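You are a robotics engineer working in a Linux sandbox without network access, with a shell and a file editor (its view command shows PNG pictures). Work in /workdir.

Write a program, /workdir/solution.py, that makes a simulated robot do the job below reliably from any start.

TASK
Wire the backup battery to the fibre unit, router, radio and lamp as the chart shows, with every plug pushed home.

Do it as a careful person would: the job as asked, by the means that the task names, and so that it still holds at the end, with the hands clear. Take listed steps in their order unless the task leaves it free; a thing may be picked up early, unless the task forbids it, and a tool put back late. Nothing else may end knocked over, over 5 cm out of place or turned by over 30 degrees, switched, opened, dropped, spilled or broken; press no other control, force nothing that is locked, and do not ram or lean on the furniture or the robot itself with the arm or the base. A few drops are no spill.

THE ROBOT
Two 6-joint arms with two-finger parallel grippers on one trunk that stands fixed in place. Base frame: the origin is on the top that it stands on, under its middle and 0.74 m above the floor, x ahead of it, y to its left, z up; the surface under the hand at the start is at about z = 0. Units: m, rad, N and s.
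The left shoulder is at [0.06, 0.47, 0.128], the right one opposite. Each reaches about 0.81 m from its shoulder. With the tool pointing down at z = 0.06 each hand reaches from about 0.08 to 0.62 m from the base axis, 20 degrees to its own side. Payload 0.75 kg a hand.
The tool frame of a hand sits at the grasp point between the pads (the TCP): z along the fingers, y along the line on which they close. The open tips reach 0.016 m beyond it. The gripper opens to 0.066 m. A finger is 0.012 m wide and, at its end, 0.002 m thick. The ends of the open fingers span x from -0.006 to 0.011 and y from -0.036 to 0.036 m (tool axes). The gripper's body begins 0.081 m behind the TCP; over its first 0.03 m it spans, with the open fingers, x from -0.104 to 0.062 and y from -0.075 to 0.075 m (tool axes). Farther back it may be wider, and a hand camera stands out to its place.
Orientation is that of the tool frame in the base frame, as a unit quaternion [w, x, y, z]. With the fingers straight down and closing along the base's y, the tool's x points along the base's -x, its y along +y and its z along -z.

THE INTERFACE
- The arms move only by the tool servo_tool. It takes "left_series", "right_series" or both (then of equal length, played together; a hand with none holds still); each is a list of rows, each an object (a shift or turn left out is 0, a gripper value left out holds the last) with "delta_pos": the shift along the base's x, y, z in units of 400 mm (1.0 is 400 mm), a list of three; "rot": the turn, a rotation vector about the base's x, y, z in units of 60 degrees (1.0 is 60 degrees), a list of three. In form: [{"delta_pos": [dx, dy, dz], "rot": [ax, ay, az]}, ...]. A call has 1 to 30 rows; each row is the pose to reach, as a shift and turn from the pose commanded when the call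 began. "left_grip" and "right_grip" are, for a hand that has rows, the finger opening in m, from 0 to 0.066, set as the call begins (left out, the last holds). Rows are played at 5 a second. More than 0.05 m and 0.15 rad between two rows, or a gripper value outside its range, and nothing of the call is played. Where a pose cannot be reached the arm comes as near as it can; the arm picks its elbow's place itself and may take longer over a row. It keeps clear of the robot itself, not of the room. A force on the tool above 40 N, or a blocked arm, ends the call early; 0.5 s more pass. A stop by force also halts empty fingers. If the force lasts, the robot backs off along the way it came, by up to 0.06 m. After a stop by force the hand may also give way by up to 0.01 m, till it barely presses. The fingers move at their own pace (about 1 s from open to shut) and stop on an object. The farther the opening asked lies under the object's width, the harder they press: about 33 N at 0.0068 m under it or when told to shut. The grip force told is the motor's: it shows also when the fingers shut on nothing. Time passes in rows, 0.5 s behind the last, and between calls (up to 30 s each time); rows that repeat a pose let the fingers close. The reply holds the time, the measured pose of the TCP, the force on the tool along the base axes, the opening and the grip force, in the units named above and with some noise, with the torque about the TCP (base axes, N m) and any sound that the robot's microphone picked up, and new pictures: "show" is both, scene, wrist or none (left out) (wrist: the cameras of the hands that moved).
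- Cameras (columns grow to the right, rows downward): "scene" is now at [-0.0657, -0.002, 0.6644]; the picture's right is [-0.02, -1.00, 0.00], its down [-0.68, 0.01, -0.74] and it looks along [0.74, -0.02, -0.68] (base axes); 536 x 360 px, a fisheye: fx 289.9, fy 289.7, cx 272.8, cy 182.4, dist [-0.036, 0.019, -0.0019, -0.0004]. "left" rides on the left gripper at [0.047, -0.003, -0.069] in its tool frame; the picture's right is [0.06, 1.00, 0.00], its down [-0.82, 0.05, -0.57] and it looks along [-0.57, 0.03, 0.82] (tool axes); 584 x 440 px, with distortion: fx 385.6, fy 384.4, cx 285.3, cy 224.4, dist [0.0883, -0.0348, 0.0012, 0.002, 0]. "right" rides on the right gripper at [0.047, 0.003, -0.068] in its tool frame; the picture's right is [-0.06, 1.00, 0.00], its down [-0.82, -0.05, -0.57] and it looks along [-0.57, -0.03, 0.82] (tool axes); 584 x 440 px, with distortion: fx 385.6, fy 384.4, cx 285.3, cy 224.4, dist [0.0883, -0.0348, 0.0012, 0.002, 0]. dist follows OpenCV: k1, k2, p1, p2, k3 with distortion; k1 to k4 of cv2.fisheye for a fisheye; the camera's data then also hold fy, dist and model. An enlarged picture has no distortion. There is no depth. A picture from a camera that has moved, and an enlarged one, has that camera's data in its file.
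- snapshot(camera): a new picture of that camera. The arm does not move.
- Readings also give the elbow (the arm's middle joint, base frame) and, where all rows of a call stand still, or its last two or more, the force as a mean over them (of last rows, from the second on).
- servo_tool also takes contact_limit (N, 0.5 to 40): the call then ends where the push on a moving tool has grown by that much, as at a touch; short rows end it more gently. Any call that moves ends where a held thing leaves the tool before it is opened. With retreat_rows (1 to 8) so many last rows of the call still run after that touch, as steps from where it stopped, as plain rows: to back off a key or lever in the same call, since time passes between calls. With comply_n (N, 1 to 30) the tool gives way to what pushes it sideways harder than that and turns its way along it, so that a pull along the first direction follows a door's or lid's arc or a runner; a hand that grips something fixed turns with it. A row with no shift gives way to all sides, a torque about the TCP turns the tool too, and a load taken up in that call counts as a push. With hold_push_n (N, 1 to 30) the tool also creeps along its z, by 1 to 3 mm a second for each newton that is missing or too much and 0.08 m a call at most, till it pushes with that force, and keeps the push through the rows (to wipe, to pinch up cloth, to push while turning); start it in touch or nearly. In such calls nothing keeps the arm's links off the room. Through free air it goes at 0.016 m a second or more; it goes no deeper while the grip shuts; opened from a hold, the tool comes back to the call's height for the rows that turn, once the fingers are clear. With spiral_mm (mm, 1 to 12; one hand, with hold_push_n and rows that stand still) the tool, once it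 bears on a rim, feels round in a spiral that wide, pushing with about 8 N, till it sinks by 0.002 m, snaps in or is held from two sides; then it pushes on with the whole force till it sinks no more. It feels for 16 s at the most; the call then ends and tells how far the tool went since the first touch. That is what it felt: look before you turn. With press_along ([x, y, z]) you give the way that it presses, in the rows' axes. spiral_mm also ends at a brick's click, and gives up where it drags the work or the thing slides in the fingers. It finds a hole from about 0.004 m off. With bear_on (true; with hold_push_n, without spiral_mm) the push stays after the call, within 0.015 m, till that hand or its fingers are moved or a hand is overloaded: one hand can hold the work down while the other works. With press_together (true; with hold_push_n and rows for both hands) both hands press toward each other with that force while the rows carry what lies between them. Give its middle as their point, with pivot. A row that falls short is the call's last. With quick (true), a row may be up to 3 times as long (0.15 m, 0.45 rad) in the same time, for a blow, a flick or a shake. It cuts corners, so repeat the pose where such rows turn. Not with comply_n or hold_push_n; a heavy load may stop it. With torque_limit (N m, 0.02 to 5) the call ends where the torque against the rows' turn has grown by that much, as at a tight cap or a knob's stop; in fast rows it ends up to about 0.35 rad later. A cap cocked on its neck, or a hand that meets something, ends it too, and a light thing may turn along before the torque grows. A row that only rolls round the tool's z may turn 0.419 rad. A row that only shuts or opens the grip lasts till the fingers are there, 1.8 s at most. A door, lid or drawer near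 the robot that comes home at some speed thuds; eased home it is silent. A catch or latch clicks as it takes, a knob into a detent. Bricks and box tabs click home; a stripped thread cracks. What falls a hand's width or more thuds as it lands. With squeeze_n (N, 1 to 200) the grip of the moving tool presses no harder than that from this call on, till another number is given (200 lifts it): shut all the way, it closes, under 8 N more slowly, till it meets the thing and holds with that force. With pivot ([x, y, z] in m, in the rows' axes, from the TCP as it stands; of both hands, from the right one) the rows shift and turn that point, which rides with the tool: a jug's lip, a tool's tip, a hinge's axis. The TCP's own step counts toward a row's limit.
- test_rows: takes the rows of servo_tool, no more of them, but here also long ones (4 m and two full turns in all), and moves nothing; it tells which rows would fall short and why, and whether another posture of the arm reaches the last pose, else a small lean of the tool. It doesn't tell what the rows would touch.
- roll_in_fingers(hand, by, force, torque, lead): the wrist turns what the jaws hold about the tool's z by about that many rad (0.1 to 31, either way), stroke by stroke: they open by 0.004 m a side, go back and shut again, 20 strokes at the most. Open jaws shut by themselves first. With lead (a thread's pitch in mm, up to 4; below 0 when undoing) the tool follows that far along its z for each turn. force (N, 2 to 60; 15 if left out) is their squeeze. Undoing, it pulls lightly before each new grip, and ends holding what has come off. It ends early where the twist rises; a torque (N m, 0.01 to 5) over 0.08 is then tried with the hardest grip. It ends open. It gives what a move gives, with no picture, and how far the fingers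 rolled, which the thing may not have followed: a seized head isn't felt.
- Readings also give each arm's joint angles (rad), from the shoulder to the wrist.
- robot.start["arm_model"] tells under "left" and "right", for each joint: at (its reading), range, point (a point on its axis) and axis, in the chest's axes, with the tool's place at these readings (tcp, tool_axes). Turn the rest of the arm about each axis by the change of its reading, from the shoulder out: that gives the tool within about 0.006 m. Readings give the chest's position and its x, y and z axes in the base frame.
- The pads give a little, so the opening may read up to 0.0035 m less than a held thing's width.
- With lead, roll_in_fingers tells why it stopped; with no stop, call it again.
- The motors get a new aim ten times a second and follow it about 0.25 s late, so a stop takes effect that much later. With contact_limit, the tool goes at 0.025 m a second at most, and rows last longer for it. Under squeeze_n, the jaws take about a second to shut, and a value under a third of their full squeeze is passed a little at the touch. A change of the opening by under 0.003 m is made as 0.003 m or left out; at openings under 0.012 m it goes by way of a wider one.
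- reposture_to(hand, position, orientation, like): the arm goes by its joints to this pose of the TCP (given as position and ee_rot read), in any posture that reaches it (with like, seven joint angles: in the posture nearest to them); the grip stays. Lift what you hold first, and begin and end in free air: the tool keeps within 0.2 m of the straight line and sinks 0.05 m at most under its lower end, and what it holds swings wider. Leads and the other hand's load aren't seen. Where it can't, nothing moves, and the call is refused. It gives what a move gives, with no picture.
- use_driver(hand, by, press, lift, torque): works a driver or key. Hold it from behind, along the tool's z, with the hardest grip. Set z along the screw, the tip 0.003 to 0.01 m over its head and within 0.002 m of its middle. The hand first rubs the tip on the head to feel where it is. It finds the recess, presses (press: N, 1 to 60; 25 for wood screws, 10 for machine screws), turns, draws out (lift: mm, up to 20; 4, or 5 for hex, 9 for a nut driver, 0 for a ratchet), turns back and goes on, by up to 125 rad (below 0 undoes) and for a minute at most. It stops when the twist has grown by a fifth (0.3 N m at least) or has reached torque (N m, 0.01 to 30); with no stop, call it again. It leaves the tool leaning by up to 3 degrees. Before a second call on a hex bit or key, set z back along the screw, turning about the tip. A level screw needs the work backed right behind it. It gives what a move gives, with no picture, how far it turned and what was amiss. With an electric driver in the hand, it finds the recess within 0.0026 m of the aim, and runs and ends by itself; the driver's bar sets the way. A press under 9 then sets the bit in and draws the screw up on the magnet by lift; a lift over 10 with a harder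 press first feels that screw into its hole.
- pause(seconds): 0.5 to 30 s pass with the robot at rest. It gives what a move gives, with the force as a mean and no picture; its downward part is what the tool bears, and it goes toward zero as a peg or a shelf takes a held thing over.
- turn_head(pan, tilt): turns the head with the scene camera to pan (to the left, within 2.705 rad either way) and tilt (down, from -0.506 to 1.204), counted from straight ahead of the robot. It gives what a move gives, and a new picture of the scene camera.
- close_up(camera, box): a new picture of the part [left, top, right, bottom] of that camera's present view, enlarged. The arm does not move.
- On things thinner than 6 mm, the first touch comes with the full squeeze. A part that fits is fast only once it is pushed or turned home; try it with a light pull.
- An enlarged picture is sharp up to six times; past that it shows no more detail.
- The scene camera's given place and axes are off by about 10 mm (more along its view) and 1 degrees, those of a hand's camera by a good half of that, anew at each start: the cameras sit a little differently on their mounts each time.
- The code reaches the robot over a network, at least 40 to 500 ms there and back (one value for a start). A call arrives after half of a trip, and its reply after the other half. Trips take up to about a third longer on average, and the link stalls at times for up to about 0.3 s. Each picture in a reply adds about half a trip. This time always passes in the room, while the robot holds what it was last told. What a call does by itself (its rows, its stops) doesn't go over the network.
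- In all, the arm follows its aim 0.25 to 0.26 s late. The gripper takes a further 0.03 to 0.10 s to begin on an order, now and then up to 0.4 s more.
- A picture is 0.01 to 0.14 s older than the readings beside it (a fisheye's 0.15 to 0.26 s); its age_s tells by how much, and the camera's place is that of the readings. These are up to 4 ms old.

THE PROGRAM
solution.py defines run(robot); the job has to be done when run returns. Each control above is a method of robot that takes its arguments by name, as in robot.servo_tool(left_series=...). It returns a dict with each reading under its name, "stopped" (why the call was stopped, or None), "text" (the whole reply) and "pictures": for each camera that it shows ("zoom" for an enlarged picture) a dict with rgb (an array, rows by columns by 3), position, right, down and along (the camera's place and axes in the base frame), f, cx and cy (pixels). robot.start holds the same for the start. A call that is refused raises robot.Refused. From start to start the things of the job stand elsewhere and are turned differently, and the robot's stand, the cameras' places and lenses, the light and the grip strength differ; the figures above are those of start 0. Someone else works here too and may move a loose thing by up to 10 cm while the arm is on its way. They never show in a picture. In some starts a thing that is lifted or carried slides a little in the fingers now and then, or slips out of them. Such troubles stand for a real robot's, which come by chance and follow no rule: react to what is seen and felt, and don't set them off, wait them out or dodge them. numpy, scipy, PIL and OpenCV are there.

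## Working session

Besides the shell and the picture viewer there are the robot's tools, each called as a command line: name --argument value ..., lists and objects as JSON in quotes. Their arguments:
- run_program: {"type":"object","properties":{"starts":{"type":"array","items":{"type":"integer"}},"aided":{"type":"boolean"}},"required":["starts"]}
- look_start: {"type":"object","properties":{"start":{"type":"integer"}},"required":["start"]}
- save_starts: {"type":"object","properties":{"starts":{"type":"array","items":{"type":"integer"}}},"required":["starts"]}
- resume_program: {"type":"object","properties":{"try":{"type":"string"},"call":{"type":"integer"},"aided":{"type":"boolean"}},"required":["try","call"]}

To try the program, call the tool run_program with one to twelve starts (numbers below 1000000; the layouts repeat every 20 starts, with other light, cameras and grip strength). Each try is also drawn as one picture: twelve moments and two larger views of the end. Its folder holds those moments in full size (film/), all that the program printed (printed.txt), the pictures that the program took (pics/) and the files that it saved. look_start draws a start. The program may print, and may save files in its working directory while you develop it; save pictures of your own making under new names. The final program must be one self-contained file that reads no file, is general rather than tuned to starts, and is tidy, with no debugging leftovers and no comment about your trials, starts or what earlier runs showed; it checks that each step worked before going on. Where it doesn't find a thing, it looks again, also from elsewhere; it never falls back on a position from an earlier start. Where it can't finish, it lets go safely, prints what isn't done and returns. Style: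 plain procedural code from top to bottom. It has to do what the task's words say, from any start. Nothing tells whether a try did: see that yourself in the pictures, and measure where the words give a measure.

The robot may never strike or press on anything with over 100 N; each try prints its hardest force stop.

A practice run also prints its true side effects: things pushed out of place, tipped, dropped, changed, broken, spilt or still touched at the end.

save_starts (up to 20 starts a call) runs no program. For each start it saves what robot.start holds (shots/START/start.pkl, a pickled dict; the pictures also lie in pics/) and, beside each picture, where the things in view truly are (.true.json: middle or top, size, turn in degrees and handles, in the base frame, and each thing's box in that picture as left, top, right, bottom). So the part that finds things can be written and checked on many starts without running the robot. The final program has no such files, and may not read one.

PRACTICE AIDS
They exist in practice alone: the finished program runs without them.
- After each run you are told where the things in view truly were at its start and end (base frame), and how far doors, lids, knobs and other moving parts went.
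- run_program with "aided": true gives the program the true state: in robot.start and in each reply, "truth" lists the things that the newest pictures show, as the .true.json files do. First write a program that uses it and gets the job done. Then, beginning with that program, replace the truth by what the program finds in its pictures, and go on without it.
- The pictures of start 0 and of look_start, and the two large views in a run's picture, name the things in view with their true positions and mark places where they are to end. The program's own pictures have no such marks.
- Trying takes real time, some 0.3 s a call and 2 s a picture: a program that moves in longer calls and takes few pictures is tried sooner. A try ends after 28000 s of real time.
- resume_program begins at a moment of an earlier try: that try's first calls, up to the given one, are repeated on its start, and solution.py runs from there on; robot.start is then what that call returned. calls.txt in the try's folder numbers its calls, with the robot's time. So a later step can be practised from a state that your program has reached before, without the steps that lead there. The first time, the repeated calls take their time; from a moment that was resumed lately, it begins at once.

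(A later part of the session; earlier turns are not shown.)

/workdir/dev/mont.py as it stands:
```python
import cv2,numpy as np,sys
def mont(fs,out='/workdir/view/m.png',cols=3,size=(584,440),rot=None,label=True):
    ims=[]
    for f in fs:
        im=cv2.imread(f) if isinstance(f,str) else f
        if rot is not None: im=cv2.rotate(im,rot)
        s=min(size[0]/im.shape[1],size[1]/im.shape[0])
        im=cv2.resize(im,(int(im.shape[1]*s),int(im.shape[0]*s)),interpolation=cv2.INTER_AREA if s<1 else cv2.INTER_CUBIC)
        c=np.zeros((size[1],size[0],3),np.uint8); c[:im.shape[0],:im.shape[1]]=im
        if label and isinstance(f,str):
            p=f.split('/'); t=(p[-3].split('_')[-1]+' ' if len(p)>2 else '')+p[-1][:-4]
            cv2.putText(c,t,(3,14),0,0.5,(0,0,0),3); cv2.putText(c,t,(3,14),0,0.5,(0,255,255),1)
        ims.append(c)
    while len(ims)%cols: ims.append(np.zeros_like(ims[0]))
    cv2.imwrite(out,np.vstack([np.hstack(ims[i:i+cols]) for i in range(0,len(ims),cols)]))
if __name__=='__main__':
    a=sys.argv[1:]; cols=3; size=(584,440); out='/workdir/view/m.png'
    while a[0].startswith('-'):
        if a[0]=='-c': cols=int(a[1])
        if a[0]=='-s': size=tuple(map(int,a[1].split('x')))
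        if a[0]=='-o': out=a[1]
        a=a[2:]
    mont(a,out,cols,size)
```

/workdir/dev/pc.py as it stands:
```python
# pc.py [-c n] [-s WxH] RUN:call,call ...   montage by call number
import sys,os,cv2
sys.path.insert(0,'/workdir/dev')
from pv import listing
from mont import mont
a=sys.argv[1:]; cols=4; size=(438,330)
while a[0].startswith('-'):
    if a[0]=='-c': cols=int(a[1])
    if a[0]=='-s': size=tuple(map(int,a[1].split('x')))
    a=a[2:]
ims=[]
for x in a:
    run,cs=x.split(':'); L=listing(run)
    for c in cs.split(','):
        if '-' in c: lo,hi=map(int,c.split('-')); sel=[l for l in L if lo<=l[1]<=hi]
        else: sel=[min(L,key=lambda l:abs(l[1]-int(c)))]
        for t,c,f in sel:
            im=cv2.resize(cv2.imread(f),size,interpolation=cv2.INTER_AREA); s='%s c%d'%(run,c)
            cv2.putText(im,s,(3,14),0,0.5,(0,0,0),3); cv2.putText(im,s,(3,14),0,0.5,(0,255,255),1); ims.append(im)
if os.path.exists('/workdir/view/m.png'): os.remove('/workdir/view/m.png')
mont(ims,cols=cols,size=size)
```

View /workdir/view/m.png

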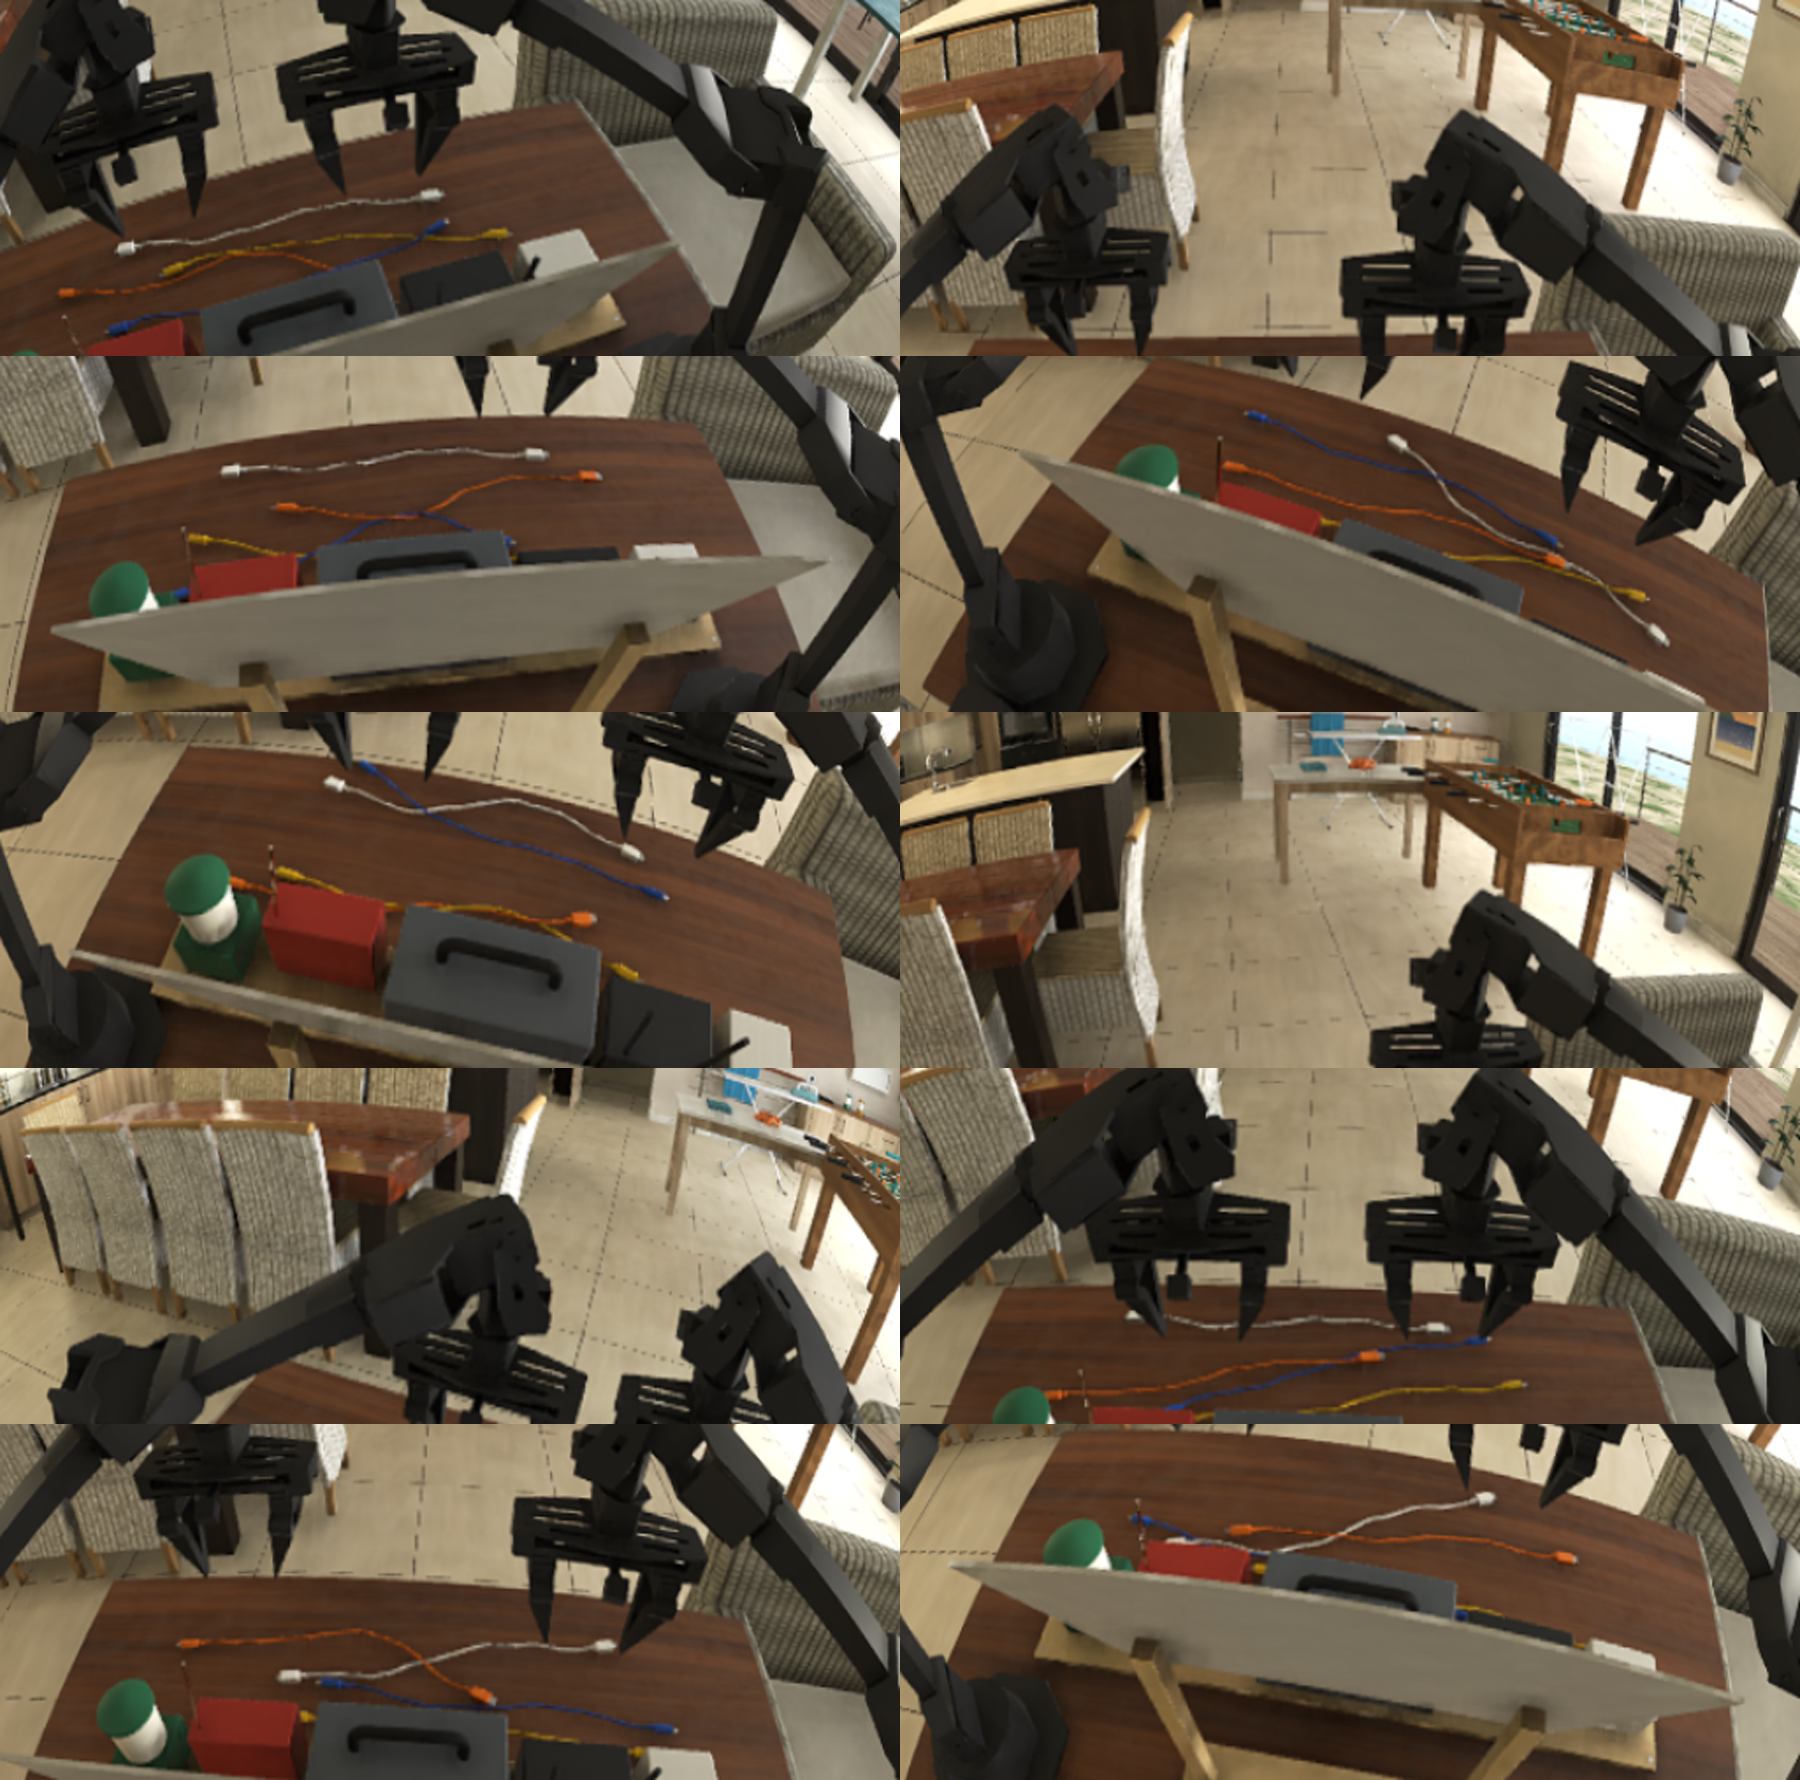

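```bash
cd /workdir; for d in runs/042_start2* runs/034* runs/035*; do echo "## $d $(tail -1 $d/trace.txt | cut -d' ' -f1-2) tipovers: $(grep -c 'tip over' $d/trace.txt) behind: $(grep -c 'behind end' $d/trace.txt)"; grep -a SETBACK $d/trace.txt | cut -d' ' -f4- | cut -c1-70 | sort | uniq -c | sort -rn; done
```

```text
## runs/042_start20 834 1331 tipovers: 0 behind: 5
## runs/042_start21 782 1380 tipovers: 0 behind: 1
      1 the orange plug cannot be taken this way
## runs/042_start22 1368 2927 tipovers: 2 behind: 0
     10 the yellow plug lies out of reach
     10 the blue plug lies out of reach
      3 the orange plug cannot be taken this way
      2 the orange plug is not between the fingers
      2 the fingers missed the orange plug
      1 the socket of the USB B is not in sight
      1 the orange plug lies out of reach
      1 the orange plug does not find the hole of the USB B
      1 the blue plug cannot be taken this way
## runs/042_start23 1481 2641 tipovers: 2 behind: 7
     30 the yellow plug lies out of reach
      1 the white plug does not find the hole of the USB A
      1 the left arm stopped: stopped in row 9 (left hand): the arm was blocke
      1 the left arm stopped: stopped in row 8 (left hand): the force on the t
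## runs/042_start24 1418 2638 tipovers: 0 behind: 1
     10 the yellow plug lies out of reach
      8 the orange plug sits badly in the fingers
      4 no loose blue plug is in sight
      2 the fingers missed the white plug
      1 the white plug sits badly in the fingers
      1 the orange plug cannot be taken this way
## runs/042_start25 1140 1897 tipovers: 0 behind: 1
      3 the blue plug is no longer where it was
      2 the orange plug cannot be taken this way
      1 the yellow plug is no longer where it was
      1 the blue plug does not find the hole of the 12 V
## runs/042_start26 705 1050 tipovers: 0 behind: 0
## runs/042_start27 769 1278 tipovers: 0 behind: 0
      1 the white plug cannot be taken this way
## runs/042_start28 674 940 tipovers: 0 behind: 0
## runs/042_start29 1240 2712 tipovers: 0 behind: 0
     10 the orange plug is no longer where it was
      6 no loose orange plug is in sight
      1 the white plug cannot be taken this way
      1 the fingers missed the blue plug
      1 the blue plug cannot be taken this way
## runs/034_start2 1238 2014 tipovers: 0 behind: 1
      2 the orange plug cannot be taken this way
      2 the blue plug cannot be taken this way
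      1 the orange plug sits badly in the fingers
## runs/034_start3 715 1004 tipovers: 0 behind: 0
      1 the orange plug cannot be taken this way
## runs/034_start4 684 962 tipovers: 0 behind: 0
## runs/034_start5 1544 1931 tipovers: 0 behind: 1
    150 row 1 steps farther than a row can; nothing moved
      2 the right arm stopped: stopped in row 3 (right hand): the held thing l
      2 the fingers missed the yellow plug
      2 the fingers missed the blue plug
      1 the yellow plug cannot be taken this way
      1 the right arm stopped: stopped in row 6 (right hand): the force on the
      1 the right arm stopped: stopped in row 5 (right hand): the force on the
## runs/035_start2 1168 1960 tipovers: 0 behind: 0
      1 the blue plug sits badly in the fingers
      1 no loose orange plug is in sight
## runs/035_start5 788 1301 tipovers: 0 behind: 2
      1 the yellow plug cannot be taken this way
      1 the socket of the fibre unit is not in sight
## runs/035_start6 905 1425 tipovers: 0 behind: 0
      1 the yellow plug cannot be taken this way
      1 the orange plug cannot be taken this way
## runs/035_start7 751 1446 tipovers: 0 behind: 1
      1 the socket of the USB B is not in sight
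      1 the left arm stopped: stopped in row 18 (left hand): the arm was block
## runs/035_start8 770 1380 tipovers: 0 behind: 3
      1 the socket of the fibre unit is not in sight
      1 the orange plug sits badly in the fingers
## runs/035_start9 861 1421 tipovers: 0 behind: 0
      1 the orange plug sits badly in the fingers
      1 the orange plug cannot be taken this way
      1 the left arm stopped: stopped in row 7 (left hand): the held thing lef
      1 the left arm stopped: stopped in row 3 (left hand): the force on the t
```

```bash
cd /workdir; awk '$1>=150 && $1<=176' runs/042_start24/trace.txt | cut -c1-220; echo; awk '$1>=202 && $1<=262' runs/042_start22/trace.txt | cut -c1-220;  python3 dev/pc.py -c 5 -s 380x286 042_start22:147,151,157,159,177,180,185,189,206,209,211,216,217,225,231,248,252,254,259,260
```

```text
150 315 == connect USB B 315.1
154 326 look left 0.086 [[0.4737 0.1057 1.6]]
155 326 recognise orange flat 1.616 0.9904 lead 0.8331 [0.4722 0.1052 0.015] bearing -79.87 tilt [-6.65 3.673] 2
159 334 recognise orange flat 1.597 0.9617 lead 1.597 [0.4546 0.1062 0.000] bearing -81.26 tilt [-13.55 2.959] 1
159 334 pick orange flat {'hand': 'left', 'facing': 180, 'pitch': 18, 'roll': 0, 'lean': 0, 'cost': np.float64(31.088719076838007)} [0.4545 0.1075 0.003] -81.26 -0.005 [0 36] [0 1]
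161 336 recognise orange flat 1.551 0.9541 lead 1.551 [0.4538 0.1021 0.002] bearing -81.13 tilt [-12.24 3.424] 1
164 343  down [0.2456 2.819 -3.859] 0.017
167 346 held 0.8435 [-4.952 -0.1721 24.16] [-27.6 -0.5153 28.17] [0.4844 10.05 0.8169] 0.015
170 355 held 0.8275 [-4.639 -0.243 23.24] [-27.35 -0.4833 26.86] [0.912 9.064 0.529] 0.015
172 357  hole 0.8523
172 357  sight 0.9851 miss [-23.91 -3.013 -2.539] gap 36.9 [-0.7828 -1.406 -1.032] at [271.4 58.23 33.99] [4.077 -6.154 -1.994] F [8.9 -12.7 -1]
174 359  hole 0.8536
174 359  sight 0.9739 miss [-19.16 -1.313 -1.019] gap 29.37 [-0.023 0.3235 -0.062] at [271.6 58.25 34.28] [4.075 -5.919 -2.101] F [8.7 -12.4 -2.1]
175 359 held 0.8368 [-4.637 -0.2403 23.26] [-27.35 -0.4714 26.86] [0.9273 9.023 0.505] 0.015
175 359 SETBACK the orange plug sits badly in the fingers

202 460 == connect USB B 460.5
205 470 look left 0.1509 [[0.4187 0.1559 1.575]]
206 470 recognise orange flat 1.24 0.9873 lead 0.2482 [0.4193 0.1575 0.005] bearing -96.15 tilt [2.429 17.29] 11
209 478 recognise orange flat 1.482 0.9796 lead 1.482 [0.4333 0.1593 0.013] bearing -95.13 tilt [3.513 26.38] 2
209 478 pick orange flat {'hand': 'left', 'facing': 180, 'pitch': 8, 'roll': 0, 'lean': 0, 'cost': np.float64(44.39463384229879)} [0.4333 0.1593 0.013] -95.13 -0.005 [0 0] [0 0]
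211 481 recognise orange flat 1.364 0.9752 lead 1.364 [0.4358 0.1607 0.014] bearing -94.87 tilt [2.908 25.85] 6
214 488  down [-0.5186 -1.144 2.096] 0.026
217 493 held 0.4611 [4.134 -0.3817 5.319] [-16.77 -0.7386 14.9] [-3.184 24.6 1.612] 0.019
217 493 SETBACK the orange plug is not between the fingers
221 501 == connect USB B 500.8
224 507 look left 0.1575 [[0.4177 0.1555 1.587]]
225 507 recognise orange flat 1.228 0.987 lead 0.2509 [0.4182 0.1567 0.005] bearing -97.84 tilt [2.367 15.6] 11
227 512 shift [0.4182 0.1567 0.005] -97.84 to [0.4127 0.061 0.005] -95 {'hand': 'left', 'facing': 0, 'pitch': 0, 'roll': 0}
231 522 recognise orange flat 1.2 0.8636 lead 1.2 [0.4302 0.1565 0.012] bearing -96.93 tilt [5.763 24.38] 6
231 522 pick orange flat {'hand': 'left', 'facing': 0, 'pitch': 0, 'roll': 0} [0.4302 0.1565 0.012] -96.93 0.004 [0 0] [0 0]
233 526 recognise orange flat 1.156 0.8573 lead 1.156 [0.4327 0.1578 0.013] bearing -96.48 tilt [5.567 23.38] 6
236 533  down [-0.9148 -0.7706 1.218] 0.024
238 537  trail [0.4262 0.2143 0.066] [0.4131 0.065 0.016]
244 550 == connect USB B 550.1
247 560 look left 0.061 [[0.4067 0.074 1.583]]
248 560 recognise orange flat 1.425 0.9893 lead 0.6478 [0.4072 0.076 0.008] bearing -76.71 tilt [-0.1868 16.89] 2
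252 570 recognise orange flat 1.414 0.9743 lead 1.414 [0.4178 0.078 0.015] bearing -75.94 tilt [0.6271 22.57] 6
252 570 pick orange flat {'hand': 'left', 'facing': 180, 'pitch': 8, 'roll': 8, 'lean': 0, 'cost': np.float64(44.39463384229879)} [0.4178 0.078 0.015] -75.94 -0.005 [0 0] [0 0]
254 573 recognise orange flat 1.4 0.9765 lead 1.4 [0.4205 0.079 0.015] bearing -75.69 tilt [1.05 22.82] 6
257 580  down [0.1209 2.3 -1.354] 0.028
260 584 held 0.4723 [1.841 -0.2522 7.955] [-19.11 0.3457 17.42] [-6.067 24.37 -0.2266] 0.019
260 584 SETBACK the orange plug is not between the fingers
```

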